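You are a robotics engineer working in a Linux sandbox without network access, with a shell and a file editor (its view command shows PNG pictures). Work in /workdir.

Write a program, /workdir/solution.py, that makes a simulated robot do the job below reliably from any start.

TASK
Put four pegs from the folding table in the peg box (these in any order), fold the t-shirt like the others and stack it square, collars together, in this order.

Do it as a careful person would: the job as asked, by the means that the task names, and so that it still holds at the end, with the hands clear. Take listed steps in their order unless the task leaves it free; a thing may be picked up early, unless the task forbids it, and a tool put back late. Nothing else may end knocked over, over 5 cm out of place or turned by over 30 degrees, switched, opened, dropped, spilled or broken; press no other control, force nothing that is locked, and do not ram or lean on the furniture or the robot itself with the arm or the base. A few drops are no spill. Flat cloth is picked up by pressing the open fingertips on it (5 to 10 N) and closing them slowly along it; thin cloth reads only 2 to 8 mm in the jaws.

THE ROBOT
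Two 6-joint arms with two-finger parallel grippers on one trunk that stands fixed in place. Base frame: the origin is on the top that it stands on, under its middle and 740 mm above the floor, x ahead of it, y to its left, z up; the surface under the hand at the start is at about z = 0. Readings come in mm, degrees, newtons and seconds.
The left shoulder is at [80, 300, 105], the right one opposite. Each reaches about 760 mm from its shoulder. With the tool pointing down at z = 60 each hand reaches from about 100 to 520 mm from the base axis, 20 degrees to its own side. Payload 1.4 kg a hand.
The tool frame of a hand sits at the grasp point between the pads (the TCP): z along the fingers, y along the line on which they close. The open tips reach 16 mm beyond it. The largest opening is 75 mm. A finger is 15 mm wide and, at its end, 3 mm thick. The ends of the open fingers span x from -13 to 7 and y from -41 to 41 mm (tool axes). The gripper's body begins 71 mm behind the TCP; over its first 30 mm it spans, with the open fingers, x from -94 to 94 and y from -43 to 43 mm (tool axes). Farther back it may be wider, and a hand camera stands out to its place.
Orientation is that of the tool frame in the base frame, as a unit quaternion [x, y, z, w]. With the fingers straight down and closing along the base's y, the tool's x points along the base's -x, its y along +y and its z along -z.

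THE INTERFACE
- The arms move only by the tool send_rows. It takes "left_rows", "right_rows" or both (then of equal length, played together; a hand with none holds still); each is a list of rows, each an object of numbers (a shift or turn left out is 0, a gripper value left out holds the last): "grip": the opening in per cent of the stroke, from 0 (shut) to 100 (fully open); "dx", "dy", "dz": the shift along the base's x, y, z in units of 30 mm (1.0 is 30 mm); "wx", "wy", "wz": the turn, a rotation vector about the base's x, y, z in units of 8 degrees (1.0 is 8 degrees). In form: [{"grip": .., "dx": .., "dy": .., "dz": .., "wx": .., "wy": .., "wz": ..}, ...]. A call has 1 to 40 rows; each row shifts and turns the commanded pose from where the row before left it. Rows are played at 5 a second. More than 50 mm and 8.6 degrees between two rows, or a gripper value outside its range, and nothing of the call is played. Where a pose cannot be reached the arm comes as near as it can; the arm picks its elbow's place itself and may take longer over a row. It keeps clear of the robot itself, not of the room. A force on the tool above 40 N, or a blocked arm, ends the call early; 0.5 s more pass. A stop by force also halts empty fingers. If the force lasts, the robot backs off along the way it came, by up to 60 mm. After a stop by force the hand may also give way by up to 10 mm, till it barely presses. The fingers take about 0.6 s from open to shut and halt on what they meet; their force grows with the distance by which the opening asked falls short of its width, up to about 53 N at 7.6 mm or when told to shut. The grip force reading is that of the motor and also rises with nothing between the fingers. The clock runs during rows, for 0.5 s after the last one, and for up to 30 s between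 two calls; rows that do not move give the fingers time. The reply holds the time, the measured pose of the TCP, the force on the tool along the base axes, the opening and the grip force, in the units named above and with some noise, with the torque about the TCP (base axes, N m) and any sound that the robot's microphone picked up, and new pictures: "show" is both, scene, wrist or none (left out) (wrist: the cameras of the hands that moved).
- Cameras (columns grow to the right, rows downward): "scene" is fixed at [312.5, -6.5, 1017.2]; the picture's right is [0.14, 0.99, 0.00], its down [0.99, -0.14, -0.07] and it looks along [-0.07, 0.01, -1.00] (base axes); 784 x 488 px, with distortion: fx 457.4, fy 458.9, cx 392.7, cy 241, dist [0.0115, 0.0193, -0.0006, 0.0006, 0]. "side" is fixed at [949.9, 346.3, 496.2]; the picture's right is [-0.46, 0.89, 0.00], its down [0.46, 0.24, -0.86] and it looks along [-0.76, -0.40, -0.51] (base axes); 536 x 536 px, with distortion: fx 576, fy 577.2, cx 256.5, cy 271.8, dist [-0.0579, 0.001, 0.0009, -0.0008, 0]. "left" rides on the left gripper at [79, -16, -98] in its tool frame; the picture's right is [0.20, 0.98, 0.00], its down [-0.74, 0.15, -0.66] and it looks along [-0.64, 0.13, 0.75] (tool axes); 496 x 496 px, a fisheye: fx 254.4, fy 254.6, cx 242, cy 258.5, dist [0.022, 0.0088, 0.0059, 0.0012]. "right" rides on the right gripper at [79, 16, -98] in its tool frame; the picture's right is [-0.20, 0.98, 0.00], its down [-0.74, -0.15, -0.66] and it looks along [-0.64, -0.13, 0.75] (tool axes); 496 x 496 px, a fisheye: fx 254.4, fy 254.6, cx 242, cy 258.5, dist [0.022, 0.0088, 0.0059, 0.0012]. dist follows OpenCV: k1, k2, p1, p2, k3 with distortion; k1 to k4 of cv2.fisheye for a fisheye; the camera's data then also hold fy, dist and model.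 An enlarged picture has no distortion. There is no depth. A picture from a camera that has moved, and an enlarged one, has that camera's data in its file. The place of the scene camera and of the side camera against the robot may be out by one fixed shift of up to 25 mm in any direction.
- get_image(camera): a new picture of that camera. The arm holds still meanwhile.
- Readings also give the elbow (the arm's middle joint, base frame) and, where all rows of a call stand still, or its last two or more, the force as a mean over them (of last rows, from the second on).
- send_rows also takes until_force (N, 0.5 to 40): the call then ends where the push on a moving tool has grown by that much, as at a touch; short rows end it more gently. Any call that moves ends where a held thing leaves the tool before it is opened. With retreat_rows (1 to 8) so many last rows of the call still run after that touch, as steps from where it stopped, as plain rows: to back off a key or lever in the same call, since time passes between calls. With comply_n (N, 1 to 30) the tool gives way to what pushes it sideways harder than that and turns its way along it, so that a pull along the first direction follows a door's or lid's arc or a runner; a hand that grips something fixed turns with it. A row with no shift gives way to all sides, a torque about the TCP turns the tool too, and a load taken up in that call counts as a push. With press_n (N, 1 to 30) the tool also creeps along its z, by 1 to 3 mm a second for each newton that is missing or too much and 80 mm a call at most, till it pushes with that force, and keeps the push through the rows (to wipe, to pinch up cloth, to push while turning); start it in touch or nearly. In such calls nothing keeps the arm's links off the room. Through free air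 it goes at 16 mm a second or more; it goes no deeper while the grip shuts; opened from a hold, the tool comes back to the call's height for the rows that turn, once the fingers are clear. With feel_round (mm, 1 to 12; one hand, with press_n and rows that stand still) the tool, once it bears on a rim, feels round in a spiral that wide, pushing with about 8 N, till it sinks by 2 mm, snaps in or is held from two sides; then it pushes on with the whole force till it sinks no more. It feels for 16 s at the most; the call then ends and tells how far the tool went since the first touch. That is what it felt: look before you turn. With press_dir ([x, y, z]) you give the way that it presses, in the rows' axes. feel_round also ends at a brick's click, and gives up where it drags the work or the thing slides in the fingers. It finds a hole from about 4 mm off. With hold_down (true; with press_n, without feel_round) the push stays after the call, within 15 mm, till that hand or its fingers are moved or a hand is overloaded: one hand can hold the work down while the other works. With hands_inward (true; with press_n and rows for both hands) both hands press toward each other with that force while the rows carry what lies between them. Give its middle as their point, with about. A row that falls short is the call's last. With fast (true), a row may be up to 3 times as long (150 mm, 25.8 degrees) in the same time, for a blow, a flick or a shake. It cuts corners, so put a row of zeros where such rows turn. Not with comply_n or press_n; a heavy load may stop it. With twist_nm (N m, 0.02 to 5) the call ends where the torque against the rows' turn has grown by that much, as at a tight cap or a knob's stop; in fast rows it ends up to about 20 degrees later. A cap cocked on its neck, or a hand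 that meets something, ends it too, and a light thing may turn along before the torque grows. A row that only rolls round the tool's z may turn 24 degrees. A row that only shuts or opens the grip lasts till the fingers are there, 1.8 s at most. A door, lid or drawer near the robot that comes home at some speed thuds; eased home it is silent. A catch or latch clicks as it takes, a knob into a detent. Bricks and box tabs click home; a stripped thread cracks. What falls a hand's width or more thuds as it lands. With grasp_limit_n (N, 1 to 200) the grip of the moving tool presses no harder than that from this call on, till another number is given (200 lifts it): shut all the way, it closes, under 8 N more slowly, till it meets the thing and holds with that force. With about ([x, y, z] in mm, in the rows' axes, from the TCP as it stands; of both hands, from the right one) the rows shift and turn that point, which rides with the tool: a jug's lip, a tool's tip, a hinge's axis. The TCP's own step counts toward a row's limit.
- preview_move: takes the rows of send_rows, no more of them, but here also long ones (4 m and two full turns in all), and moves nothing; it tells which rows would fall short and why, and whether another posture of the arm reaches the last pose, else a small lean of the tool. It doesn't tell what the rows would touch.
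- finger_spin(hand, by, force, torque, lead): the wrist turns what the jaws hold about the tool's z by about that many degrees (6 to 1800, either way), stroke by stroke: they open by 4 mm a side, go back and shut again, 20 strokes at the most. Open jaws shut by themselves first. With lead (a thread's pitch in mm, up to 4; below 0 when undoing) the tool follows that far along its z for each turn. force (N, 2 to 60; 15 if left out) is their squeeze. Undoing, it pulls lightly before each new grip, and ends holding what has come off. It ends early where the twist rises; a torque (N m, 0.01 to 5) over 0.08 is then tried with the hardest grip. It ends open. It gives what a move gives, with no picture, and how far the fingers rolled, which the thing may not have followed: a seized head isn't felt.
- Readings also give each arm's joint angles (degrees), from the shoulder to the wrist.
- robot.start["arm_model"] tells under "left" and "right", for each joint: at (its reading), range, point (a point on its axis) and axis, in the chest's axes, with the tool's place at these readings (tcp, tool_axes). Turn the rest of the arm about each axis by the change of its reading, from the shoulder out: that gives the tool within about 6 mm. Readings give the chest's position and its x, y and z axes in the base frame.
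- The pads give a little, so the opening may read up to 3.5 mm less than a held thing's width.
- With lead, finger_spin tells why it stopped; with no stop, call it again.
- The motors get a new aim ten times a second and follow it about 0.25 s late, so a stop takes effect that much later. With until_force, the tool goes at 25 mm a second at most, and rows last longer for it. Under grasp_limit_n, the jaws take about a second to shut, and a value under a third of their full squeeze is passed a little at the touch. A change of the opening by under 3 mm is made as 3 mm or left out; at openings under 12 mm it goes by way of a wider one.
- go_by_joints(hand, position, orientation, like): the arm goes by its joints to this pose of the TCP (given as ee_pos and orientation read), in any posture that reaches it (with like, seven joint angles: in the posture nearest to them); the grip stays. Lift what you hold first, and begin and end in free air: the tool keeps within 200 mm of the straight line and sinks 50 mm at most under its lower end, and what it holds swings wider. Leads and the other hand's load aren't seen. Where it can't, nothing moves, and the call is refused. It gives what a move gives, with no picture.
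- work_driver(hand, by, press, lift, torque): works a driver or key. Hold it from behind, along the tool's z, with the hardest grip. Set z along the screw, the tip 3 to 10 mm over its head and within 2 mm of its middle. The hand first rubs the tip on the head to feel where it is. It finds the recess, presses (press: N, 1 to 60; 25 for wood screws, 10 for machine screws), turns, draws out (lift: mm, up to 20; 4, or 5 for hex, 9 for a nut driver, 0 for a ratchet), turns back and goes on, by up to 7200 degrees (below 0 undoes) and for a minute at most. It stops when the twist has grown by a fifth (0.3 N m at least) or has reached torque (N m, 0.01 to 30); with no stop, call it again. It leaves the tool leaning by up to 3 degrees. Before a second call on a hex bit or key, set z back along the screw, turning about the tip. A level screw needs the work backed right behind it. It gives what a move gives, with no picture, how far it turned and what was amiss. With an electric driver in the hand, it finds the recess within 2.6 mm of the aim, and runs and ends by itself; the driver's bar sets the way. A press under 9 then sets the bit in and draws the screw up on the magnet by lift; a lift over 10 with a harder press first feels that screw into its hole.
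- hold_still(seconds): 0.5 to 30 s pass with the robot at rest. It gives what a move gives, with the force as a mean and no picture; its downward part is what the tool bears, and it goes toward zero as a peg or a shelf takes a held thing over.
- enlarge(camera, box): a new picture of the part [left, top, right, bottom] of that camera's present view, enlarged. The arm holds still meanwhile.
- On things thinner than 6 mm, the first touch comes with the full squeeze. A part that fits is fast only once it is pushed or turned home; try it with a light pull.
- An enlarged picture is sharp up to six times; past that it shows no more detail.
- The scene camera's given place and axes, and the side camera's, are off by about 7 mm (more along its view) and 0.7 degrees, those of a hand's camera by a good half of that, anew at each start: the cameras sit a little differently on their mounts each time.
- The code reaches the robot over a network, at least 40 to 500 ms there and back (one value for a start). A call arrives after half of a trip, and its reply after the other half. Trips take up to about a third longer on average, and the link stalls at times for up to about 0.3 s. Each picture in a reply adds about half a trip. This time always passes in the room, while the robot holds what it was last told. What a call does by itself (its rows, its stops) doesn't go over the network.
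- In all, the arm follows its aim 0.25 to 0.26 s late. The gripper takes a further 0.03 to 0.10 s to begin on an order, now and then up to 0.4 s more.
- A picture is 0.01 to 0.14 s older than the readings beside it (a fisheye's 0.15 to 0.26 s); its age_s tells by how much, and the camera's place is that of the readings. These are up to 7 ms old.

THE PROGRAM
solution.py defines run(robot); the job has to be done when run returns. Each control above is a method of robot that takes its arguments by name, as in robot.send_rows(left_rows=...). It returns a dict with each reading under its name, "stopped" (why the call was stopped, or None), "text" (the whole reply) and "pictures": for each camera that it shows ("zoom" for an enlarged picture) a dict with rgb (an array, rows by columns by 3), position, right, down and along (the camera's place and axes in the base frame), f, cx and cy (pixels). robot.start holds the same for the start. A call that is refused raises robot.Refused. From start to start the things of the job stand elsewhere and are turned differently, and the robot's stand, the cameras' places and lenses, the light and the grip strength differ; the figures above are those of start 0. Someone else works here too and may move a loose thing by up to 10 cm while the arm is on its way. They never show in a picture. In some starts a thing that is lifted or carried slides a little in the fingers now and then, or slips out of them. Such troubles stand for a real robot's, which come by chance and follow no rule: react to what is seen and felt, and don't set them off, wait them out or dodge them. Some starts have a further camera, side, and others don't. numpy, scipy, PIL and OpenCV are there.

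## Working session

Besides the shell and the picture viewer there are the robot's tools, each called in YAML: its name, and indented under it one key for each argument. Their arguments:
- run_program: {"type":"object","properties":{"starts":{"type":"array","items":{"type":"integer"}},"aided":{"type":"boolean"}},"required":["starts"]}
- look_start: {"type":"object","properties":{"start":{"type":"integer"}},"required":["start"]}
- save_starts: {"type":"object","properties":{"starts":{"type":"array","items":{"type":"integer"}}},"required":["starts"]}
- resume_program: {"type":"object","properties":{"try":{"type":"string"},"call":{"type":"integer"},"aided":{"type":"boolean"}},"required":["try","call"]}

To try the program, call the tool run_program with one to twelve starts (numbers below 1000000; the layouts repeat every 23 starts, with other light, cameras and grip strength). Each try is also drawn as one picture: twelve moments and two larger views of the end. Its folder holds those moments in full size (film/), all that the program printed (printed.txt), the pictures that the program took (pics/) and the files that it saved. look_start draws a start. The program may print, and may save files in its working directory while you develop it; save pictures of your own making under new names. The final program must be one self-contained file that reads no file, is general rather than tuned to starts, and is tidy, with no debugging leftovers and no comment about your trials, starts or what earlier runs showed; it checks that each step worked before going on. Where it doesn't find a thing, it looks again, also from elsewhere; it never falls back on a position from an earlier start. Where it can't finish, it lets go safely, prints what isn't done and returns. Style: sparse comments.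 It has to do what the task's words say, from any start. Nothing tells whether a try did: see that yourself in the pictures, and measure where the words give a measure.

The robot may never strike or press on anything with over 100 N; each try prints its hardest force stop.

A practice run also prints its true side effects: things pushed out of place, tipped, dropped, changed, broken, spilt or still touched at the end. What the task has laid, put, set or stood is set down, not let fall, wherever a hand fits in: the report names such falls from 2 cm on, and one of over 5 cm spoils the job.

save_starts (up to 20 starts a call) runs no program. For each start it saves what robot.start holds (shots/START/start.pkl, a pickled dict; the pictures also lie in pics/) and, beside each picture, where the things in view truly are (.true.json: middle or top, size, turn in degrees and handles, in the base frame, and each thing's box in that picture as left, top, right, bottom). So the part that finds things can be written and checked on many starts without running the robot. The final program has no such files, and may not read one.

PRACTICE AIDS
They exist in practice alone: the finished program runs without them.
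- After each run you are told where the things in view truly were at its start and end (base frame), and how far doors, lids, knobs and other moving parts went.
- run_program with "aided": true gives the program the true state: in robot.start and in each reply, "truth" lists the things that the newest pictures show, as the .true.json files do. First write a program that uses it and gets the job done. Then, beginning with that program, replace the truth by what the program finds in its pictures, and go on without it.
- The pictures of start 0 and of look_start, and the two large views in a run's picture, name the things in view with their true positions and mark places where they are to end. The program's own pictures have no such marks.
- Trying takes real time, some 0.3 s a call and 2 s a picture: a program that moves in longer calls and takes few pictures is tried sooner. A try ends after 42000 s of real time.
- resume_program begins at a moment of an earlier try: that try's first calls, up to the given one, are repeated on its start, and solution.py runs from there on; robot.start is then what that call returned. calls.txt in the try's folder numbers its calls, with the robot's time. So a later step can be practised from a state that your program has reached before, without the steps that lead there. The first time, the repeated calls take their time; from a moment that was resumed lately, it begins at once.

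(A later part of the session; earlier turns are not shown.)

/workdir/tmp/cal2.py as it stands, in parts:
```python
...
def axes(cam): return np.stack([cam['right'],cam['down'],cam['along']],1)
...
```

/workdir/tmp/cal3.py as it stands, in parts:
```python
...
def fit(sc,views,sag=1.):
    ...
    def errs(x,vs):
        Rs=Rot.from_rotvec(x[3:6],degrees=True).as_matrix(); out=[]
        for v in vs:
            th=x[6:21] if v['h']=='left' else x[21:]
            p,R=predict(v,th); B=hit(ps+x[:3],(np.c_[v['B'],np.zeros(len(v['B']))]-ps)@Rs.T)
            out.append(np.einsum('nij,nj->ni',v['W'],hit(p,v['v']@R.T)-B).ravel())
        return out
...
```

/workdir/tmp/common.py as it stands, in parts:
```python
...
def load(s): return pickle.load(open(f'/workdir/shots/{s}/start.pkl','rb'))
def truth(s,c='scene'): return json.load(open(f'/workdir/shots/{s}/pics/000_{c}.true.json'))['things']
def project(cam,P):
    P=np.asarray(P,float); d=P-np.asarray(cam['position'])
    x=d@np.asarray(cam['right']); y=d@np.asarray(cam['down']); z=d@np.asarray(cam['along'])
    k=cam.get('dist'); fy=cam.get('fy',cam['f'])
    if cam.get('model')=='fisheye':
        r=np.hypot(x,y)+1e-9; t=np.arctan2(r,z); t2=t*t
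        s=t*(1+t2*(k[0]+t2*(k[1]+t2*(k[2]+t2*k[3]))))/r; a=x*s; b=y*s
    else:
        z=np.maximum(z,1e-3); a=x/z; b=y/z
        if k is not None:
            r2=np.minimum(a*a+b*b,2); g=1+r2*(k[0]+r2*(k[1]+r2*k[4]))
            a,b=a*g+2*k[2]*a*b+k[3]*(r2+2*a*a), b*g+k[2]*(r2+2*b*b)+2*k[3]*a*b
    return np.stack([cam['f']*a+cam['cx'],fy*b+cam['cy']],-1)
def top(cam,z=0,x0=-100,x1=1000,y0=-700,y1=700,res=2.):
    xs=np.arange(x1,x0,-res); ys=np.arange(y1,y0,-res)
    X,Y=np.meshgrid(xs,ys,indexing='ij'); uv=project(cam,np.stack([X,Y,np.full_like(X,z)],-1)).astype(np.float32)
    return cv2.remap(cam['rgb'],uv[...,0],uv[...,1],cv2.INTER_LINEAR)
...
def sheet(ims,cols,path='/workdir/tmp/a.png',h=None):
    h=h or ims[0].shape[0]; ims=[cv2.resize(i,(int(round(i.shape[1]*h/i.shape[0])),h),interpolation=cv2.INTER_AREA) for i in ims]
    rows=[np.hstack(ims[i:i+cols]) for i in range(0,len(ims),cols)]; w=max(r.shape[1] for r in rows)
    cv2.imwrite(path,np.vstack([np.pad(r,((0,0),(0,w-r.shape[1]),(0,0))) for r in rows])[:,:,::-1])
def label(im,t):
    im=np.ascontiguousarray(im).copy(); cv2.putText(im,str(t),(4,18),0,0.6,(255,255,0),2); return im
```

View /workdir/tmp/a.png

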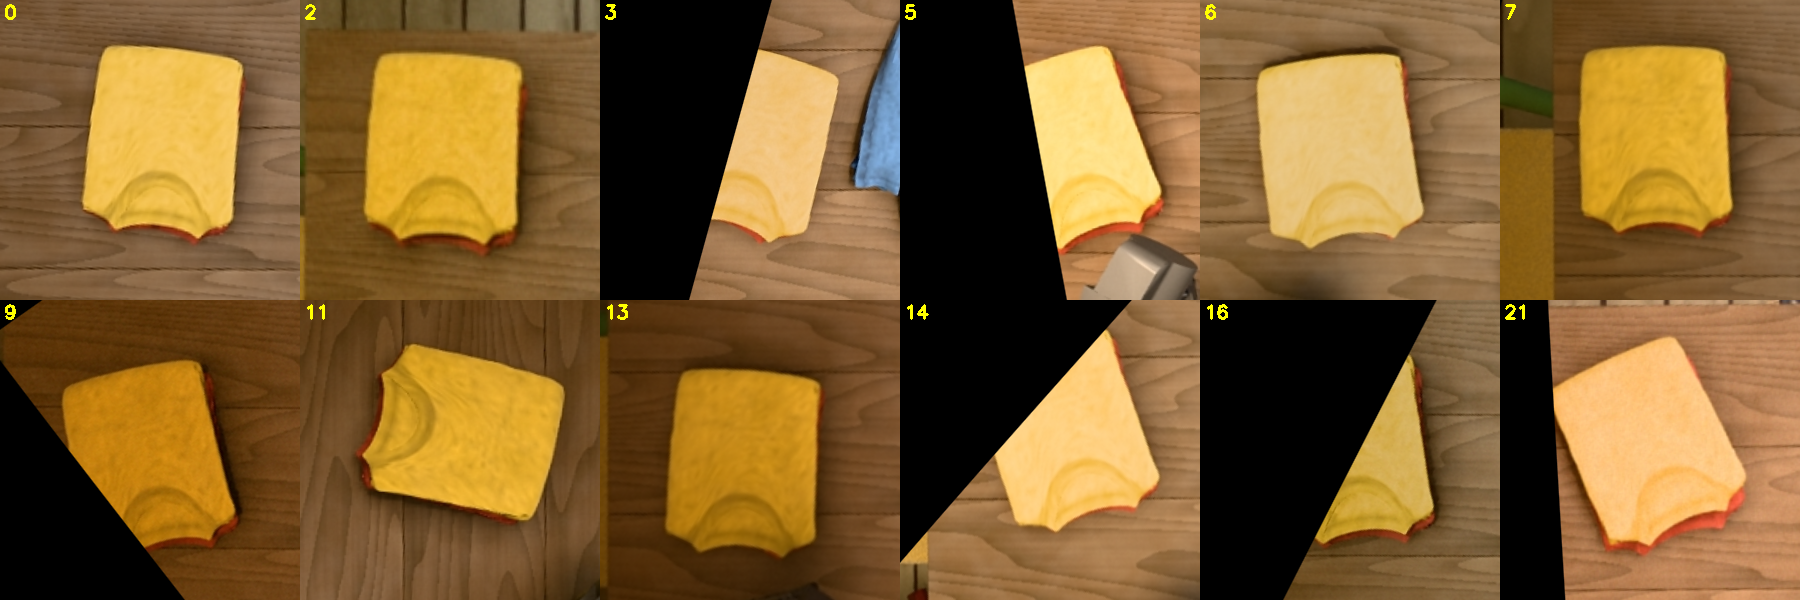

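```bash
cd /workdir && mkdir -p old && cp src/*.py old/ && cat > src/a_kin.py <<'E'
"""Puts the pegs in their box, then spreads, folds and stacks the t-shirt."""
import itertools
import math

import cv2
import numpy as np
from scipy import ndimage, optimize
from scipy.spatial.transform import Rotation as Rot

HANDS = ('left', 'right')
SIDE = {'left': 1.0, 'right': -1.0}
OTHER = {'left': 'right', 'right': 'left'}
UP = np.array([0.0, 0.0, 1.0])


class Failed(Exception):
    """A step that could not be completed."""


def unit(v):
    v = np.asarray(v, float)
    return v / max(np.linalg.norm(v), 1e-9)


def dist(a, b):
    return float(np.linalg.norm(np.asarray(a, float) - np.asarray(b, float)))


def at(p, z):
    return np.array([p[0], p[1], z], float)


def heading(v):
    return math.degrees(math.atan2(v[1], v[0]))


def way(deg):
    return np.array([math.cos(math.radians(deg)), math.sin(math.radians(deg))])


def wrap(deg, period=360.0):
    return (deg + period / 2) % period - period / 2


def rot_z(deg):
    c, s = way(deg)
    return np.array([[c, -s, 0], [s, c, 0], [0, 0, 1]])


def rot_y(deg):
    c, s = way(deg)
    return np.array([[c, 0, s], [0, 1, 0], [-s, 0, c]])


def rot_x(deg):
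    c, s = way(deg)
    return np.array([[1, 0, 0], [0, c, -s], [0, s, c]])


def rotation(vector):
    return cv2.Rodrigues(np.radians(np.asarray(vector, float)))[0]


def turn_between(A, B):
    return Rot.from_matrix(B @ A.T).as_rotvec(degrees=True)


def waypoint(p, z, yaw=0.0, lean=(0.0, 0.0)):
    """[x, y, z, yaw, lean x, lean y]: the jaws close across the yaw, the fingers point along the lean."""
    return np.array([p[0], p[1], z, yaw, lean[0], lean[1]], float)


def raised(w, z):
    return waypoint(w, z, w[3], w[4:])


def attitude(w):
    toward = heading(w[4:])
    return rot_z(toward) @ rot_y(180 - math.hypot(w[4], w[5])) @ rot_z(toward - w[3])


def tip_drop(w, opening):
    """How far the lowest point of the fingertips lies under the TCP."""
    down = -attitude(w)[2]
    return 16 * down[2] + 6 * abs(down[0]) + (opening / 2 + 2) * abs(down[1])


class Arm:
    """Kinematics of one arm, with the measured errors of its joints and camera mount."""
    UPPER, FORE, WRIST, BEND = 264.1, 252.2, 74.1, 13.76
    TOOL = np.array([44.0, 0.0, 166.2])
    LOW = np.array([-148.0, -88, 30, -88, 2, -118])
    HIGH = np.array([173.0, 118, 175, 88, 178, 118])

    def __init__(self, hand):
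        self.side = SIDE[hand]
        self.base = np.array([60.0, 300.0 * self.side])
        self.errors = np.zeros(15)

    def joints(self, p, R):
        w = p - R @ self.TOOL - at(self.base, 105.0)
        az = math.atan2(w[1], w[0])
        out = np.array([math.cos(az), math.sin(az), 0.0])
        z = R[:, 2]
        pitch = (math.atan2(z @ out, z[2]) + 1) % (2 * math.pi) - 1
        swing = math.asin(max(-1.0, min(1.0, z[1] * out[0] - z[0] * out[1])))
        r = math.hypot(w[0], w[1]) - 20 - self.WRIST * math.sin(pitch)
        h = w[2] - self.WRIST * math.cos(pitch)
        c = max(-1.0, min(1.0, (r * r + h * h - self.UPPER ** 2 - self.FORE ** 2) / (2 * self.UPPER * self.FORE)))
        elbow = math.acos(c)
        q2 = math.degrees(math.atan2(r, h) - math.atan2(self.FORE * math.sin(elbow), self.UPPER + self.FORE * c))
        q3 = math.degrees(elbow) + self.BEND
        x0 = out * math.cos(pitch) - UP * math.sin(pitch)
        roll = math.atan2(-R[:, 1] @ x0, R[:, 0] @ x0)
        return np.array([-self.side * math.degrees(az), q2, q3, math.degrees(pitch) - q2 - q3,
                         90 + self.side * math.degrees(swing), -self.side * math.degrees(roll)])

    def links(self, q):
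        """Upper arm, forearm and wrist link as (up, out) vectors."""
        return np.array([self.UPPER * way(q[1]), self.FORE * way(q[1] + q[2] - self.BEND), self.WRIST * way(sum(q[1:4]))])

    def pose(self, q):
        up, out = self.links(q).sum(0)
        az = -self.side * q[0]
        R = rot_z(az) @ rot_y(sum(q[1:4])) @ rot_x(self.side * (90 - q[4])) @ rot_z(-self.side * q[5])
        return at(self.base + (20 + out) * way(az), 105 + up) + R @ self.TOOL, R

    def slack(self, q):
        """True less read joint angles: fixed offsets, and sag that grows with the lever."""
        levers = np.cumsum((self.links(q)[:, 1] * (1, 1, 1.8))[::-1])[::-1]
        slack = self.errors[:6].copy()
        slack[1:4] += self.errors[6:9] * (levers - (300, 150, 60)) / 300
        return slack

    def true_pose(self, p, R):
        q = self.joints(p, R)
        nominal, true = self.pose(q), self.pose(q + self.slack(q))
        return p + true[0] - nominal[0], true[1] @ nominal[1].T @ R

    def order(self, w):
        """The pose to command so that the tool truly comes to a waypoint."""
        q = self.joints(w[:3], attitude(w))
        return self.pose(q - self.slack(q - self.slack(q)))

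    def margin(self, w):
        q = self.joints(w[:3], attitude(w))
        if q[2] < self.BEND + 1:
            return -99.0
        q = q - self.slack(q)
        return min((q - self.LOW).min(), (self.HIGH - q).min())

    def radial(self, p):
        return heading(p[:2] - self.base)

    def span(self, p):
        return dist(p[:2], self.base)

    def fitted(self, w, room=3.0):
        """The waypoint, leaned outward as far as the arm needs; None if out of reach."""
        out = np.r_[0, 0, 0, 0, unit(w[:2] - self.base)]
        for extra in range(0, 130, 3):
            if self.margin(w + extra * out) > room:
                return w + extra * out
        return None

    def within(self, w, room=3.0):
        """The nearest waypoint that the arm can take."""
        w = np.array(w, float)
        for _ in range(25):
            fit = self.fitted(w, room)
            if fit is not None:
                return fit
            w[:3] += 15 * unit(at(self.base + 380 * unit(w[:2] - self.base), 200) - w[:3])
            w[3] += np.clip(self.radial(w) - w[3], -4, 4)
        return w

    def yaws(self, p, closing):
        """The yaws within the wrist's range with which the jaws close along a heading."""
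        az = self.radial(p)
        roll = wrap(closing + 90 - az, 180)
        return [az + r for r in (roll, roll - math.copysign(180, roll)) if abs(r) < 112]

    def describe(self, p, R):
        lean = math.degrees(math.acos(max(-1.0, min(1.0, -R[2, 2])))) * unit(R[:2, 2])
        flat = attitude(waypoint(p, 0, 0, lean)).T @ R
        az = self.radial(p)
        return waypoint(p, p[2], az + wrap(-heading(flat[:, 0]) - az), lean)

    def route(self, start, end, height):
        """Up, round the arm's own base and over to above the end."""
        start, end = raised(start, max(start[2], height)), raised(end, max(end[2], height))
        path = []
        for t in np.linspace(0, 1, 5):
            w = start + t * (end - start)
            az = self.radial(start) + t * (self.radial(end) - self.radial(start))
            w[:2] = self.base + (self.span(start) + t * (self.span(end) - self.span(start))) * way(az)
            path.append(w)
        return path
E
cat > src/b_rig.py <<'E'


class Rig:
    """Plays paths of true waypoints as rows and keeps track of the commanded poses."""

    def __init__(self, robot):
        self.robot = robot
        self.last = robot.start
        self.arms = {hand: Arm(hand) for hand in HANDS}
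        self.aim, self.sent = {}, {}
        self.opening = {hand: float(robot.start[hand + '_width']) for hand in HANDS}
        self.cut_short = False
        self.scene_error = np.zeros(6)
        for hand in HANDS:
            self.sync(hand)

    def call(self, name, **args):
        reply = getattr(self.robot, name)(**args)
        if 'left_ee_pos' in reply:
            self.last = reply
        return reply

    def reading(self, hand):
        return np.array(self.last[hand + '_ee_pos'], float), Rot.from_quat(self.last[hand + '_orientation']).as_matrix()

    def pos(self, hand):
        return self.arms[hand].true_pose(*self.reading(hand))[0]

    def width(self, hand):
        return float(self.last[hand + '_width'])

    def sync(self, hand, pose=None):
        self.sent[hand] = pose or self.reading(hand)
        self.aim[hand] = self.arms[hand].describe(*self.arms[hand].true_pose(*self.sent[hand]))

    def here(self, hand, z=None, shift=(0.0, 0.0)):
        w = self.aim[hand]
        return waypoint(w[:2] + shift, w[2] if z is None else z, w[3], w[4:])

    def track(self, paths, speed):
        """Cuts paths with equally many waypoints into steps of one row each."""
        knots = {h: [self.aim[h]] + [self.arms[h].within(w) for w in np.atleast_2d(p)] for h, p in paths.items()}
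        track = {h: [k[0]] for h, k in knots.items()}
        limit = (135.0, 23.0) if speed > 230 else (47.0, 8.0)
        for i in range(len(next(iter(knots.values()))) - 1):
            count = max(self.steps(k[i], k[i + 1], speed / 5, min(limit[1], max(8.0, speed / 28))) for k in knots.values())
            for j in range(1, count + 1):
                goal = {h: self.arms[h].within(k[i] + (k[i + 1] - k[i]) * j / count, 1.5) for h, k in knots.items()}
                parts = max(self.steps(track[h][-1], goal[h], *limit) for h in knots)
                for h in knots:
                    track[h] += list(np.linspace(track[h][-1], goal[h], parts + 1)[1:])
        return {h: t[1:] for h, t in track.items()}

    @staticmethod
    def steps(a, b, length, angle):
        turn = max(np.linalg.norm(turn_between(attitude(a), attitude(b))), abs(b[3] - a[3]))
        return max(1, math.ceil(max(dist(a[:3], b[:3]) / length, turn / angle)))

    def rows(self, hand, poses):
        rows = []
        for (p, R), (q, S) in zip([self.sent[hand]] + poses, poses):
            values = np.r_[(q - p) / 30, turn_between(R, S) / 8]
            rows.append(dict(zip(('dx', 'dy', 'dz', 'wx', 'wy', 'wz'), map(float, values))))
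        return rows

    def move(self, paths, speed=230.0, openings=None, rest=0, **options):
        """Follows the paths; openings (mm) are ordered in the first row. Returns whether all rows ran."""
        track = self.track(paths, speed)
        return self.play({h: t + t[-1:] * rest for h, t in track.items()},
                         {h: {0: w} for h, w in (openings or {}).items()}, **options)

    def play(self, track, openings, **options):
        poses = {h: [self.arms[h].order(w) for w in t] for h, t in track.items()}
        rows = {h: self.rows(h, p) for h, p in poses.items()}
        for hand, orders in openings.items():
            for i, opening in orders.items():
                rows[hand][i]['grip'] = float(np.clip(opening / 0.75, 0, 100))
                self.opening[hand] = opening
        sizes = np.array([[math.hypot(r['dx'], r['dy'], r['dz']) * 30 / 49.8, math.hypot(r['wx'], r['wy'], r['wz']) * 8 / 8.55]
                          for hand_rows in rows.values() for r in hand_rows])
        if sizes.max() > 1:
            options['fast'] = True
        for first in range(0, len(sizes) // len(rows), 40):
            reply = self.call('send_rows', **{h + '_rows': r[first:first + 40] for h, r in rows.items()}, **options)
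            self.cut_short = bool(reply.get('stopped')) or 'approached as far' in reply.get('text', '')
            for hand in rows:
                last = min(first + 40, len(rows[hand])) - 1
                self.aim[hand], self.sent[hand] = track[hand][last], poses[hand][last]
                if self.cut_short:
                    self.sync(hand)
            if self.cut_short:
                return False
        return True

    def jaws(self, openings, **options):
        return self.move({h: self.here(h) for h in openings}, openings=openings, **options)

    def travel(self, goals, height=150.0, **options):
        """Goes over everything on the table to the goals."""
        for _ in range(3):
            paths = {h: self.arms[h].route(self.aim[h], w, height) + [w] for h, w in goals.items()}
            if self.move(paths, speed=430, **options):
                return True
        return False

    def park(self, hands=HANDS):
        goals = {h: waypoint((115, 600 * SIDE[h]), 200, 80 * SIDE[h]) for h in hands}
        goals = {h: w for h, w in goals.items() if dist(self.aim[h][:3], w[:3]) > 25}
        if goals:
            self.travel(goals, rest=1)
        for hand in goals:
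            if dist(self.reading(hand)[0], self.sent[hand][0]) > 5:
                self.sync(hand)

    def can_follow(self, hand, path):
        """Whether the arm, coming from where it is, takes these waypoints without meeting the robot."""
        arm = self.arms[hand]
        if any(arm.margin(w) < 3 for w in path):
            return False
        path = [arm.within(w) for w in arm.route(self.aim[hand], path[0], 150.0)] + list(path)
        try:
            reply = self.call('preview_move', **{hand + '_rows': self.rows(hand, [arm.order(w) for w in path])})
        except self.robot.Refused:
            return False
        return 'fall short' not in reply['text']

    def scene_view(self, region=None):
        """A picture of the scene camera, enlarged to a region's corners where those are given."""
        picture = self.robot.start['pictures']['scene']
        if region is not None:
            pixels = View(picture).moved(self.scene_error).pixels(np.c_[region, np.zeros(len(region))])
            size = np.array(picture['rgb'].shape[1::-1]) - 1
            box = np.r_[np.clip(pixels.min(0), 0, size - 80), np.clip(pixels.max(0), 80, size)]
            picture = self.call('enlarge', camera='scene', box=[int(v) for v in box])['pictures']['zoom']
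        else:
            picture = self.call('get_image', camera='scene')['pictures']['scene']
        return View(picture).moved(self.scene_error)

    def wrist_view(self, hand):
        picture = self.call('get_image', camera=hand)['pictures'][hand]
        view = View(picture)
        view.hide_gripper(*self.reading(hand), self.width(hand))
        return view.on_arm(self.arms[hand], *self.reading(hand))
E
cat > src/c_view.py <<'E'


CELL = 2.0
ORIGIN = np.array([-80.0, -660.0])
GRID = np.stack(np.meshgrid(np.arange(ORIGIN[0], 900, CELL), np.arange(ORIGIN[1], 660, CELL), indexing='ij'), -1)


def place_of(cells):
    return ORIGIN + CELL * np.asarray(cells, float)


def cell_of(points):
    return (np.asarray(points, float)[..., :2] - ORIGIN) / CELL


def disc(radius):
    return cv2.getStructuringElement(cv2.MORPH_ELLIPSE, (2 * int(round(radius / CELL)) + 1,) * 2)


def grown(mask, radius):
    change = cv2.dilate if radius > 0 else cv2.erode
    return change(mask.astype(np.uint8), disc(abs(radius))) > 0


def filled(polygon):
    mask = np.zeros(GRID.shape[:2], np.uint8)
    return cv2.fillPoly(mask, [np.round(cell_of(polygon)[:, ::-1] * 16).astype(np.int32)], 1, shift=4) > 0


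def rectangle(centre, yaw, length, width):
    return centre + np.array([[1, 1], [-1, 1], [-1, -1], [1, -1]]) * (length / 2, width / 2) @ [way(yaw), way(yaw + 90)]


def largest(mask, weight=None):
    labels, count = ndimage.label(mask)
    if count == 0:
        return mask
    return labels == 1 + np.argmax(ndimage.sum(mask if weight is None else weight, labels, range(1, count + 1)))


def sample(image, points):
    return ndimage.map_coordinates(image.astype(np.float32), np.moveaxis(cell_of(points), -1, 0), order=1)


def on_table(place, rays):
    return place[:2] - rays[:, :2] * place[2] / rays[:, 2:]


class View:
    """A picture with its camera's pose."""

    def __init__(self, picture, place=None, axes=None, clear=None):
        self.picture = picture
        self.place = np.array(picture['position'], float) if place is None else place
        self.axes = np.stack([picture['right'], picture['down'], picture['along']], 1) if axes is None else axes
        self.clear = np.ones(picture['rgb'].shape[:2], np.uint8) if clear is None else clear

    def moved(self, change):
        return View(self.picture, self.place + change[:3], rotation(change[3:]) @ self.axes, self.clear)

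    def on_arm(self, arm, p, R):
        """The view as it truly lies when the tool reads as (p, R)."""
        q, S = arm.true_pose(p, R)
        place = q + S @ (R.T @ (self.place - p) + arm.errors[9:12])
        return View(self.picture, place, S @ rotation(arm.errors[12:]) @ R.T @ self.axes, self.clear)

    def hide_gripper(self, p, R, opening):
        cam = self.picture
        v, u = np.indices(self.clear.shape)
        a, b = (u - cam['cx']) / cam['f'], (v - cam['cy']) / cam['f']
        r = np.hypot(a, b) + 1e-6
        angle = r / (1 + cam.get('dist', [0])[0] * r * r)
        rays = np.stack([a / r * np.sin(angle), b / r * np.sin(angle), np.cos(angle)], -1) @ (R.T @ self.axes).T
        eye = R.T @ (self.place - p)
        hidden = r > 1.1
        for x in (14, -16):
            hit = eye + rays * ((x - eye[0]) / np.minimum(rays[..., :1], -1e-3))
            side, z = np.abs(hit[..., 1]) - opening / 2, hit[..., 2]
            hidden |= (z < 24) & (side > -7) & (side < 16 - 0.45 * z) | (z < -45)
        self.clear = (~hidden).astype(np.uint8)

    def pixels(self, points):
        cam = self.picture
        x, y, z = np.moveaxis((points - self.place) @ self.axes, -1, 0)
        k = cam.get('dist')
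        if cam.get('model') == 'fisheye':
            r = np.hypot(x, y) + 1e-9
            t = np.arctan2(r, z)
            gain = t * np.polyval([*k[::-1], 1], t * t) / r
            a, b = x * gain, y * gain
        else:
            a, b = x / np.maximum(z, 1), y / np.maximum(z, 1)
            if k is not None:
                r2 = np.minimum(a * a + b * b, 2)
                gain = np.polyval([k[4], k[1], k[0], 1], r2)
                a, b = (a * gain + 2 * k[2] * a * b + k[3] * (r2 + 2 * a * a),
                        b * gain + 2 * k[3] * a * b + k[2] * (r2 + 2 * b * b))
        return np.stack([cam['f'] * a + cam['cx'], cam.get('fy', cam['f']) * b + cam['cy']], -1)

    def plan(self, z=0.0):
        """The picture laid onto the level z, and where it shows something."""
        uv = self.pixels(np.dstack([GRID, np.full(GRID.shape[:2], z)])).astype(np.float32)
        rgb = cv2.remap(self.picture['rgb'].astype(np.float32), uv, None, cv2.INTER_LINEAR, borderMode=cv2.BORDER_REPLICATE)
        seen = cv2.remap(self.clear, uv, None, cv2.INTER_NEAREST) > 0
        return rgb + 4, seen & (self.slant() < 2.6)

    def slant(self):
        return np.hypot(*np.moveaxis(GRID - self.place[:2], -1, 0)) / self.place[2]

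    def grain(self, slant=9.0):
        """The fine pattern of the bare table top."""
        rgb, seen = self.plan()
        r, g, b = cv2.split(cv2.GaussianBlur(rgb, (0, 0), 1))
        wood = grown(seen & (r > 1.1 * g) & (r < 2 * g) & (g > 1.03 * b) & (g < 2.6 * b) & (self.slant() < slant), -6)
        level = np.log(rgb.sum(2) + 10)
        fine = cv2.GaussianBlur(level, (0, 0), 0.9) - cv2.GaussianBlur(level, (0, 0), 3)
        scale = 3 * np.median(np.abs(fine[wood])) if wood.any() else 1.0
        return (np.tanh(fine / scale) * wood).astype(np.float32), wood


def slopes(image):
    both = cv2.GaussianBlur(np.dstack([cv2.Sobel(image, -1, 1, 0), cv2.Sobel(image, -1, 0, 1)]), (0, 0), 0.8)
    return (both / (both.std((0, 1)) + 1e-6)).astype(np.float32)


def rough_match(view, reference, known):
    """The shift, rise and turn of a wrist view that best lays its grain on the reference."""
    grain, wood = view.grain(1.0)
    if (wood & known).sum() < 2000:
        return None
    middle, half, search = np.argwhere(wood & known).mean(0), 75, 36
    target = slopes(cv2.getRectSubPix(reference, (2 * (half + search),) * 2, tuple(middle[::-1])))
    tries = []
    for yaw, scale in itertools.product(np.arange(-7.5, 8, 1.5), np.arange(0.88, 1.13, 0.03)):
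        warp = cv2.getRotationMatrix2D(tuple(middle[::-1]), yaw, scale)
        warp[:, 2] += half - 0.5 - middle[::-1]
        score = cv2.matchTemplate(target, slopes(cv2.warpAffine(grain, warp, (2 * half,) * 2)), cv2.TM_CCORR)
        tries.append((score.max(), yaw, scale, *np.unravel_index(score.argmax(), score.shape)))
    _, yaw, scale, i, j = max(tries)
    place = at(place_of(middle + (i - search, j - search)), 0) + scale * rot_z(yaw) @ (view.place - at(place_of(middle), 0))
    return np.r_[place - view.place, 0, 0, yaw]


def patch_matches(view, reference, known, search, slant):
    """Rays of the view, the table points they match, weights across the grain, and the patches tried."""
    grain, wood = view.grain(slant)
    n, edge = 16, 16 + search
    share = cv2.blur((wood & known).astype(np.float32), (2 * n, 2 * n))
    cells = edge + 12 * np.argwhere(share[edge:-edge:12, edge:-edge:12] > 0.7)
    found = []
    for r, c in cells:
        score = cv2.matchTemplate(reference[r - edge:r + edge, c - edge:c + edge], grain[r - n:r + n, c - n:c + n],
                                  cv2.TM_CCOEFF_NORMED).astype(float)
        i, j = np.unravel_index(score.argmax(), score.shape)
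        if score[i, j] < 0.45 or not 0 < min(i, j) <= max(i, j) < 2 * search:
            continue
        s = score[i - 1:i + 2, j - 1:j + 2]
        mixed = (s[0, 2] + s[2, 0] - s[0, 0] - s[2, 2]) / 4
        curve = np.array([[2 * s[1, 1] - s[0, 1] - s[2, 1], mixed], [mixed, 2 * s[1, 1] - s[1, 0] - s[1, 2]]])
        if np.linalg.det(curve) > 1e-6:
            step = np.linalg.solve(curve, [s[2, 1] - s[0, 1], s[1, 2] - s[1, 0]]) / 2
            if np.abs(step).max() < 1.5:
                found.append((at(place_of((r, c)), 0), place_of((r + i - search, c + j - search) + step),
                              np.linalg.cholesky(curve / np.trace(curve)).T))
    if len(found) < 10:
        return None
    points, targets, weights = map(np.array, zip(*found))
    return (points - view.place) @ view.axes, targets, weights, len(cells)


def mismatch(view, rays, targets, weights):
    return np.einsum('nij,nj->ni', weights, on_table(view.place, rays @ view.axes.T) - targets).ravel()


def match_grain(view, reference, known):
    """Matches between a wrist view and the scene camera's plan of the table, or None where unsure."""
    change = rough_match(view, reference, known)
    if change is None:
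        return None
    for search, slant, spread in ((5, 0.8, 2.0), (5, 1.1, 1.5), (4, 1.4, 1.0), (3, 1.6, 0.5)):
        found = patch_matches(view.moved(change), reference, known, search, slant)
        if found is None:
            return None
        change = optimize.least_squares(lambda x: np.r_[mismatch(view.moved(x), *found[:3]), x[:3] / 60, x[3:] / 8],
                                        change, loss='cauchy', f_scale=spread).x
    close = np.abs(mismatch(view.moved(change), *found[:3])).reshape(-1, 2).max(1) < 0.8
    return [part[close] for part in found[:3]] if close.sum() > max(25, 0.55 * found[3]) else None


def adjust(scene, shots, arms):
    """Fits the arms' errors to (hand, reading, view, matches) shots; returns the scene camera's error."""
    spread = np.r_[[15.0] * 3, [0.6] * 3, np.tile([1.5] * 6 + [0.5] * 3 + [2.5] * 3 + [0.3] * 3, 2)]
    usual = np.zeros(36)
    usual[[12, 27]] = 0.8

    def residuals(x):
        arms['left'].errors, arms['right'].errors = x[6:21], x[21:]
        true_scene, parts = scene.moved(x[:6]), [(x - usual) / spread]
        for hand, reading, view, (rays, targets, weights) in shots:
            sights = (np.c_[targets, np.zeros(len(targets))] - scene.place) @ scene.axes @ true_scene.axes.T
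            error = mismatch(view.on_arm(arms[hand], *reading), rays, on_table(true_scene.place, sights), weights)
            parts.append(6 * np.arcsinh(error / 2) / math.sqrt(len(error)))
        return np.concatenate(parts)

    best = optimize.least_squares(residuals, usual, x_scale=spread, max_nfev=30).x
    residuals(best)
    return best[:6]
E
cat > src/d_things.py <<'E'


BOX = (140.0, 100.0, 40.0)
PILE_TOP = 42.0


def tints(view, z, table=None):
    """Brightness, redness and blueness against the table's wood, and where they are known."""
    rgb, seen = view.plan(z)
    if table is not None:
        seen &= table
    r, g, b = cv2.split(np.log(rgb))
    shades = np.stack([g, r - g, b - g])
    wood = seen & (r > g + 0.1) & (g > b) & (np.abs(GRID - (330, 0)) < 330).all(-1)
    level = np.median(shades[:, wood], 1) if wood.sum() > 200 else (4.7, 0.35, -0.4)
    return (*(shades - np.reshape(level, (3, 1, 1))), seen)


def find_table(view):
    """The table top as [[x0, y0], [x1, y1]]; sides out of view are left open."""
    bright, red, blue, seen = tints(view, 0.0)
    red, blue = (cv2.GaussianBlur(c, (0, 0), 1.5) for c in (red, blue))
    wood = (np.abs(red + 0.25 * blue) < 0.075) & (np.abs(blue) < 0.4)
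    limits = np.array([[140.0, -300.0], [600.0, 300.0]])
    for axis in (1, 0, 1):
        band = seen & (GRID[..., 1 - axis] > limits[0, 1 - axis]) & (GRID[..., 1 - axis] < limits[1, 1 - axis])
        share = (wood & band).sum(1 - axis) / np.maximum(band.sum(1 - axis), 1)
        share = np.where(band.sum(1 - axis) > 25, share - 0.3, 0.001)
        middle = int(cell_of((330, 0))[axis])
        limits[0, axis] = ORIGIN[axis] + CELL * (middle - np.argmax(np.cumsum(share[middle::-1])))
        limits[1, axis] = ORIGIN[axis] + CELL * (middle + np.argmax(np.cumsum(share[middle:])))
    return limits


def find_box(view, table, guess=None):
    """Centre and yaw of the green box, from its outline."""
    bright, red, blue, seen = tints(view, BOX[2] / 2, grown(table, 30))
    green = seen & (red < -0.33) & (blue < 0.45 + 0.3 * red + 0.25) & (blue - red < 0.95)
    rgb = view.plan(BOX[2] / 2)[0]
    green = seen & (red < -0.3) & (rgb[..., 1] > 1.14 * rgb[..., 2]) & (rgb[..., 1] > 0.97 * rgb[..., 0])
    green = grown(grown(green, -2), 2)
    green &= largest(grown(green, 16), green)
    if green.sum() < 700:
        return None
    cells = np.argwhere(green)
    hull = cv2.convexHull(place_of(cells).astype(np.float32))[:, 0]
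    gain = np.where(filled(hull), 1.0, -1.0 * seen).astype(np.float32)
    rows = np.cumsum(gain, 1)

    def loss(x):
        corners = rectangle(x[:2], x[2], *BOX[:2]) - view.place[:2]
        scales = (view.place[2] - BOX[2] / 2) / (view.place[2] - np.array([0, BOX[2]]))
        outline = cv2.convexHull((view.place[:2] + np.vstack([corners * s for s in scales])).astype(np.float32), clockwise=True)[:, 0]
        ring = np.linspace(outline, np.roll(outline, -1, 0), 41).transpose(1, 0, 2)
        return float((sample(rows, (ring[:, 1:] + ring[:, :-1]) / 2 - (0, CELL / 2)) * np.diff(ring[..., 0])).sum()) * -1

    centre, _, yaw = cv2.minAreaRect(hull)
    starts = [np.r_[centre, yaw + turn] for turn in (0, 45, 90, 135)] + ([np.r_[guess[0], guess[1]]] if guess else [])
    fits = [optimize.minimize(loss, x, method='Nelder-Mead', options=dict(
        initial_simplex=np.vstack([x, x + 10 * np.eye(3)]), xatol=0.3, fatol=5)) for x in starts]
    best = min(fits, key=lambda fit: fit.fun).x
    return best[:2], best[2]


def find_pegs(view, table):
    """(centre, yaw) of the pale bars of a peg's size."""
    bright, red, blue, seen = tints(view, 13.0, table)
    smooth = cv2.GaussianBlur(bright, (0, 0), 0.7)
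    ground = cv2.medianBlur(np.clip(128 + 80 * smooth, 0, 255).astype(np.uint8), 31)
    contrast = np.where(seen & (np.abs(red + 0.08) < 0.25) & (blue < 0.5), smooth - (ground - 128.0) / 80, 0)
    labels, count = ndimage.label(grown(grown(contrast > 0.17, 4), -4))
    pegs = []
    for index, window in enumerate(ndimage.find_objects(labels), 1):
        blob = labels[window] == index
        if not 80 < blob.sum() < 900:
            continue
        peak = np.percentile(contrast[window][blob], 85)
        points = GRID[window][blob & (contrast[window] > 0.5 * peak)]
        if peak < 0.27 or len(points) < 50:
            continue
        axis = np.linalg.eigh(np.cov(points.T))[1][:, 1]
        frame = np.array([axis, (-axis[1], axis[0])])
        low, high = np.percentile(points @ frame.T, (0.5, 99.5), axis=0)
        if 62 < (high - low)[0] < 98 and 7 < (high - low)[1] < 26:
            pegs.append(((low + high) / 2 @ frame, heading(axis)))
    return pegs


def measure_packet(mask):
    """Centre, yaw, length and width of a folded shirt's outline."""
    points = GRID[mask]
    _, (a, b), yaw = cv2.minAreaRect(points.astype(np.float32))
    yaw += 0 if a > b else 90
    for _ in range(3):
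        along, across = points @ way(yaw), points @ way(yaw + 90)
        stations = along.min() + np.ptp(along) * np.linspace(0.2, 0.8, 9)
        middles = [(c.max() + c.min()) / 2 for c in (across[np.abs(along - s) < 7] for s in stations)]
        yaw += math.degrees(np.polyfit(stations, middles, 1)[0])
    frame = np.array([way(yaw), way(yaw + 90)])
    low, high = np.percentile(points @ frame.T, (0.03, 99.97), axis=0)
    return (low + high) / 2 @ frame, yaw, *(high - low + CELL)


def pile_mask(view, table):
    bright, red, blue, seen = tints(view, PILE_TOP - 8, table)
    score = np.where(seen & (blue < 0.3) & (red > -0.36) & (red < 0.12), bright - 2 * red - 0.3 * np.clip(blue, -1, 1), 0)
    broad = cv2.GaussianBlur(score.astype(np.float32), (0, 0), 12)
    mask = grown(grown(cv2.GaussianBlur(score, (0, 0), 0.8) > max(0.3, 0.45 * broad.max()), 4), -4)
    mask = grown(grown(ndimage.binary_fill_holes(mask), -6), 6)
    return largest(mask, np.maximum(broad - 0.6 * broad.max(), 0)), bright, seen


def find_pile(view, table):
    """Centre, heading of the collar end, length and width of the pile's top shirt; None if it is cut off."""
    mask, bright, seen = pile_mask(view, table)
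    if mask.sum() < 5000 or (grown(mask, 6) & ~view.plan(PILE_TOP - 8)[1]).sum() > 60:
        return None
    centre, yaw, length, width = measure_packet(mask)
    notch = filled(cv2.convexHull(GRID[mask].astype(np.float32))[:, 0]) & ~mask
    relief = np.abs(cv2.GaussianBlur(bright, (0, 0), 1.5) - cv2.GaussianBlur(bright, (0, 0), 5)) * grown(mask, -22)
    ends = [filled(rectangle(centre + s * way(yaw) * (length / 2 - 45), yaw, 90, 110)) for s in (1, -1)]
    votes = sum((cue[ends[0]].sum() - cue[ends[1]].sum()) / (cue[ends[0] | ends[1]].sum() + floor) for cue, floor in ((notch, 60), (relief, 1)))
    return centre, yaw + (0 if votes > 0 else 180), length, width
E
python3 - <<'E'
import re
s=open('/workdir/src/d_things.py').read()
s=s.replace("""    green = seen & (red < -0.33) & (blue < 0.45 + 0.3 * red + 0.25) & (blue - red < 0.95)
""","")
open('/workdir/src/d_things.py','w').write(s)
E
cat > tmp/lib.py <<'E'
import sys,glob; sys.path.insert(0,'/workdir/tmp')
from common import *
import time
for f in sorted(glob.glob('/workdir/src/[a-h]_*.py')): exec(compile(open(f).read(),f,'exec'))
def show(a,x0=-80,x1=900,y0=-660,y1=660):
    a=np.asarray(a)
    if a.dtype==bool: a=a*255.
    if a.ndim==2: a=np.dstack([a]*3)
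    i0,j0=cell_of((x0,y0)).astype(int); i1,j1=cell_of((x1,y1)).astype(int)
    return np.ascontiguousarray(np.clip(a[i0:i1,j0:j1],0,255).astype(np.uint8)[::-1,::-1])
def draw(im,pts,col=(255,0,0),closed=True):
    cv2.polylines(im,[np.round(cell_of(pts)[:,::-1]*16).astype(np.int32)],closed,col,1,cv2.LINE_8,4)
def dot(im,p,col=(255,0,0),r=3): cv2.circle(im,tuple(np.round(cell_of(p)[::-1]).astype(int).tolist()),r,col,-1)
def tmask(lim): return ((GRID>lim[0])&(GRID<lim[1])).all(-1)
E
cat > tmp/t1.py <<'E'
from lib import *
A=Arm('left'); A.errors=np.r_[1,-1,2,2,1,-3,.8,.2,.1,np.zeros(6)]
w=waypoint((400,100),50,-70,(5,12)); p,R=A.order(w); print(A.describe(*A.true_pose(p,R)).round(2))
ims=[]
for s in range(40):
    v=View(load(s)['pictures']['scene']); lim=find_table(v); T=tmask(lim); im=v.plan(10)[0].copy(); im[~v.plan(10)[1]]=0
    tr=truth(s); t=time.time(); b=find_box(v,T); P=find_pegs(v,T); pl=find_pile(v,T)
    tp=[t_ for t_ in tr if t_['name']=='peg']; tb=[t_ for t_ in tr if t_['name']=='peg box']
    E=[min((p[0]-t_['centre'][:2] for p in P),key=np.linalg.norm) for t_ in tp] if P else []
    print(s,lim.ravel().astype(int).tolist(),'pegs',len(P),'/',len(tp),'box',None if not(b and tb) else ((b[0]-tb[0]['centre'][:2]-np.median(E,0)).round().tolist(),round(wrap(b[1]-tb[0]['yaw'],180))),'pile',pl and np.round(np.r_[pl[0],wrap(pl[1]),pl[2:]]).astype(int).tolist())
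    draw(im,[lim[0],(lim[0,0],lim[1,1]),lim[1],(lim[1,0],lim[0,1])])
    if b: draw(im,rectangle(*b,140,100))
    for c,y in P: draw(im,rectangle(c,y,90,26),(255,0,255))
    ims.append(label(show(im),s))
sheet(ims,8,h=185)
E
cd tmp && python3 t1.py
```

```text
[400. 100.  50. -70.   5.  12.]
0 [-50, -380, 668, 628] pegs 7 / 4 box ([-1.0, -3.0], 0) pile [356, 455, 174, 296, 135]
1 [-54, -360, 662, 474] pegs 7 / 4 box ([5.0, -8.0], 0) pile [379, 418, -7, 289, 119]
2 [-64, -360, 658, 328] pegs 4 / 4 box ([-9.0, 1.0], -1) pile None
3 [-46, -456, 658, 658] pegs 5 / 4 box ([1.0, 2.0], 1) pile None
4 [-48, -336, 898, 658] pegs 5 / 4 box ([-2.0, 0.0], -1) pile [693, -108, 71, 221, 182]
5 [-56, -378, 656, 396] pegs 6 / 4 box ([4.0, -4.0], -1) pile None
6 [-70, -550, 652, 462] pegs 5 / 4 box ([-3.0, 3.0], -1) pile [393, 242, -178, 230, 189]
7 [-80, -418, 898, 556] pegs 9 / 4 box ([-2.0, -1.0], 0) pile [344, 479, 174, 298, 135]
8 [-48, -372, 898, 332] pegs 5 / 4 box ([-2.0, 4.0], 0) pile None
9 [-76, -354, 642, 244] pegs 5 / 4 box ([5.0, -3.0], 0) pile None
10 [-58, -352, 898, 324] pegs 4 / 4 box ([-1.0, 7.0], 1) pile None
11 [-38, -372, 794, 308] pegs 5 / 4 box ([-0.0, 0.0], 0) pile [709, -82, 84, 231, 180]
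12 [-62, -350, 644, 338] pegs 5 / 4 box ([2.0, 0.0], 1) pile None
13 [-76, -548, 636, 288] pegs 4 / 4 box ([-1.0, 0.0], 0) pile [351, 233, 179, 222, 110]
14 [-34, -390, 680, 618] pegs 5 / 4 box ([3.0, -3.0], 1) pile None
15 [-50, -378, 658, 270] pegs 4 / 4 box ([-3.0, -4.0], 1) pile None
16 [-80, -354, 658, 332] pegs 5 / 4 box ([3.0, -3.0], 0) pile None
17 [-50, -332, 654, 344] pegs 5 / 4 box ([-2.0, -2.0], 0) pile None
18 [-80, -368, 528, 448] pegs 6 / 4 box ([2.0, -4.0], 0) pile None
19 [-66, -370, 898, 338] pegs 6 / 4 box ([-0.0, 5.0], -1) pile [74, 156, 152, 337, 278]
20 [-80, -360, 574, 638] pegs 6 / 4 box ([2.0, -2.0], 0) pile None
21 [-54, -476, 662, 326] pegs 6 / 4 box ([6.0, -1.0], 2) pile None
22 [-72, -354, 898, 276] pegs 5 / 4 box ([2.0, 3.0], 0) pile [672, -71, 120, 221, 181]
23 [-66, -354, 634, 538] pegs 8 / 4 box ([0.0, -0.0], 0) pile [525, 427, 172, 228, 119]
24 [-80, -360, 652, 360] pegs 4 / 4 box ([9.0, -8.0], 1) pile None
25 [-80, -266, 638, 348] pegs 4 / 4 box ([-3.0, -6.0], 1) pile None
26 [-60, -388, 654, 450] pegs 4 / 4 box ([-7.0, 26.0], -5) pile [354, 287, 144, 243, 191]
27 [-54, -348, 864, 658] pegs 3 / 4 box ([-0.0, -1.0], 0) pile [684, -122, 71, 219, 179]
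28 [-68, -366, 654, 642] pegs 6 / 4 box ([4.0, -3.0], -1) pile None
29 [-80, -558, 624, 248] pegs 5 / 4 box ([1.0, 4.0], -1) pile None
30 [-80, -412, 602, 452] pegs 6 / 4 box ([-2.0, -3.0], 0) pile None
31 [-80, -378, 864, 338] pegs 6 / 4 box ([-4.0, 6.0], 0) pile None
32 [-72, -366, 628, 658] pegs 5 / 4 box ([1.0, -0.0], 0) pile None
33 [-80, -348, 898, 336] pegs 4 / 4 box ([5.0, 8.0], -1) pile None
34 [-76, -360, 732, 336] pegs 5 / 4 box ([-1.0, -1.0], 0) pile None
35 [-26, -660, 680, 658] pegs 4 / 4 box ([2.0, -1.0], 0) pile None
36 [-78, -556, 636, 448] pegs 6 / 4 box ([1.0, -0.0], 0) pile [348, 259, 165, 235, 194]
37 [-42, -368, 672, 642] pegs 4 / 4 box ([0.0, -5.0], 0) pile None
38 [-36, -362, 670, 312] pegs 5 / 4 box ([1.0, -4.0], 0) pile None
39 [-48, -352, 658, 658] pegs 4 / 4 box ([3.0, 0.0], -1) pile None
```

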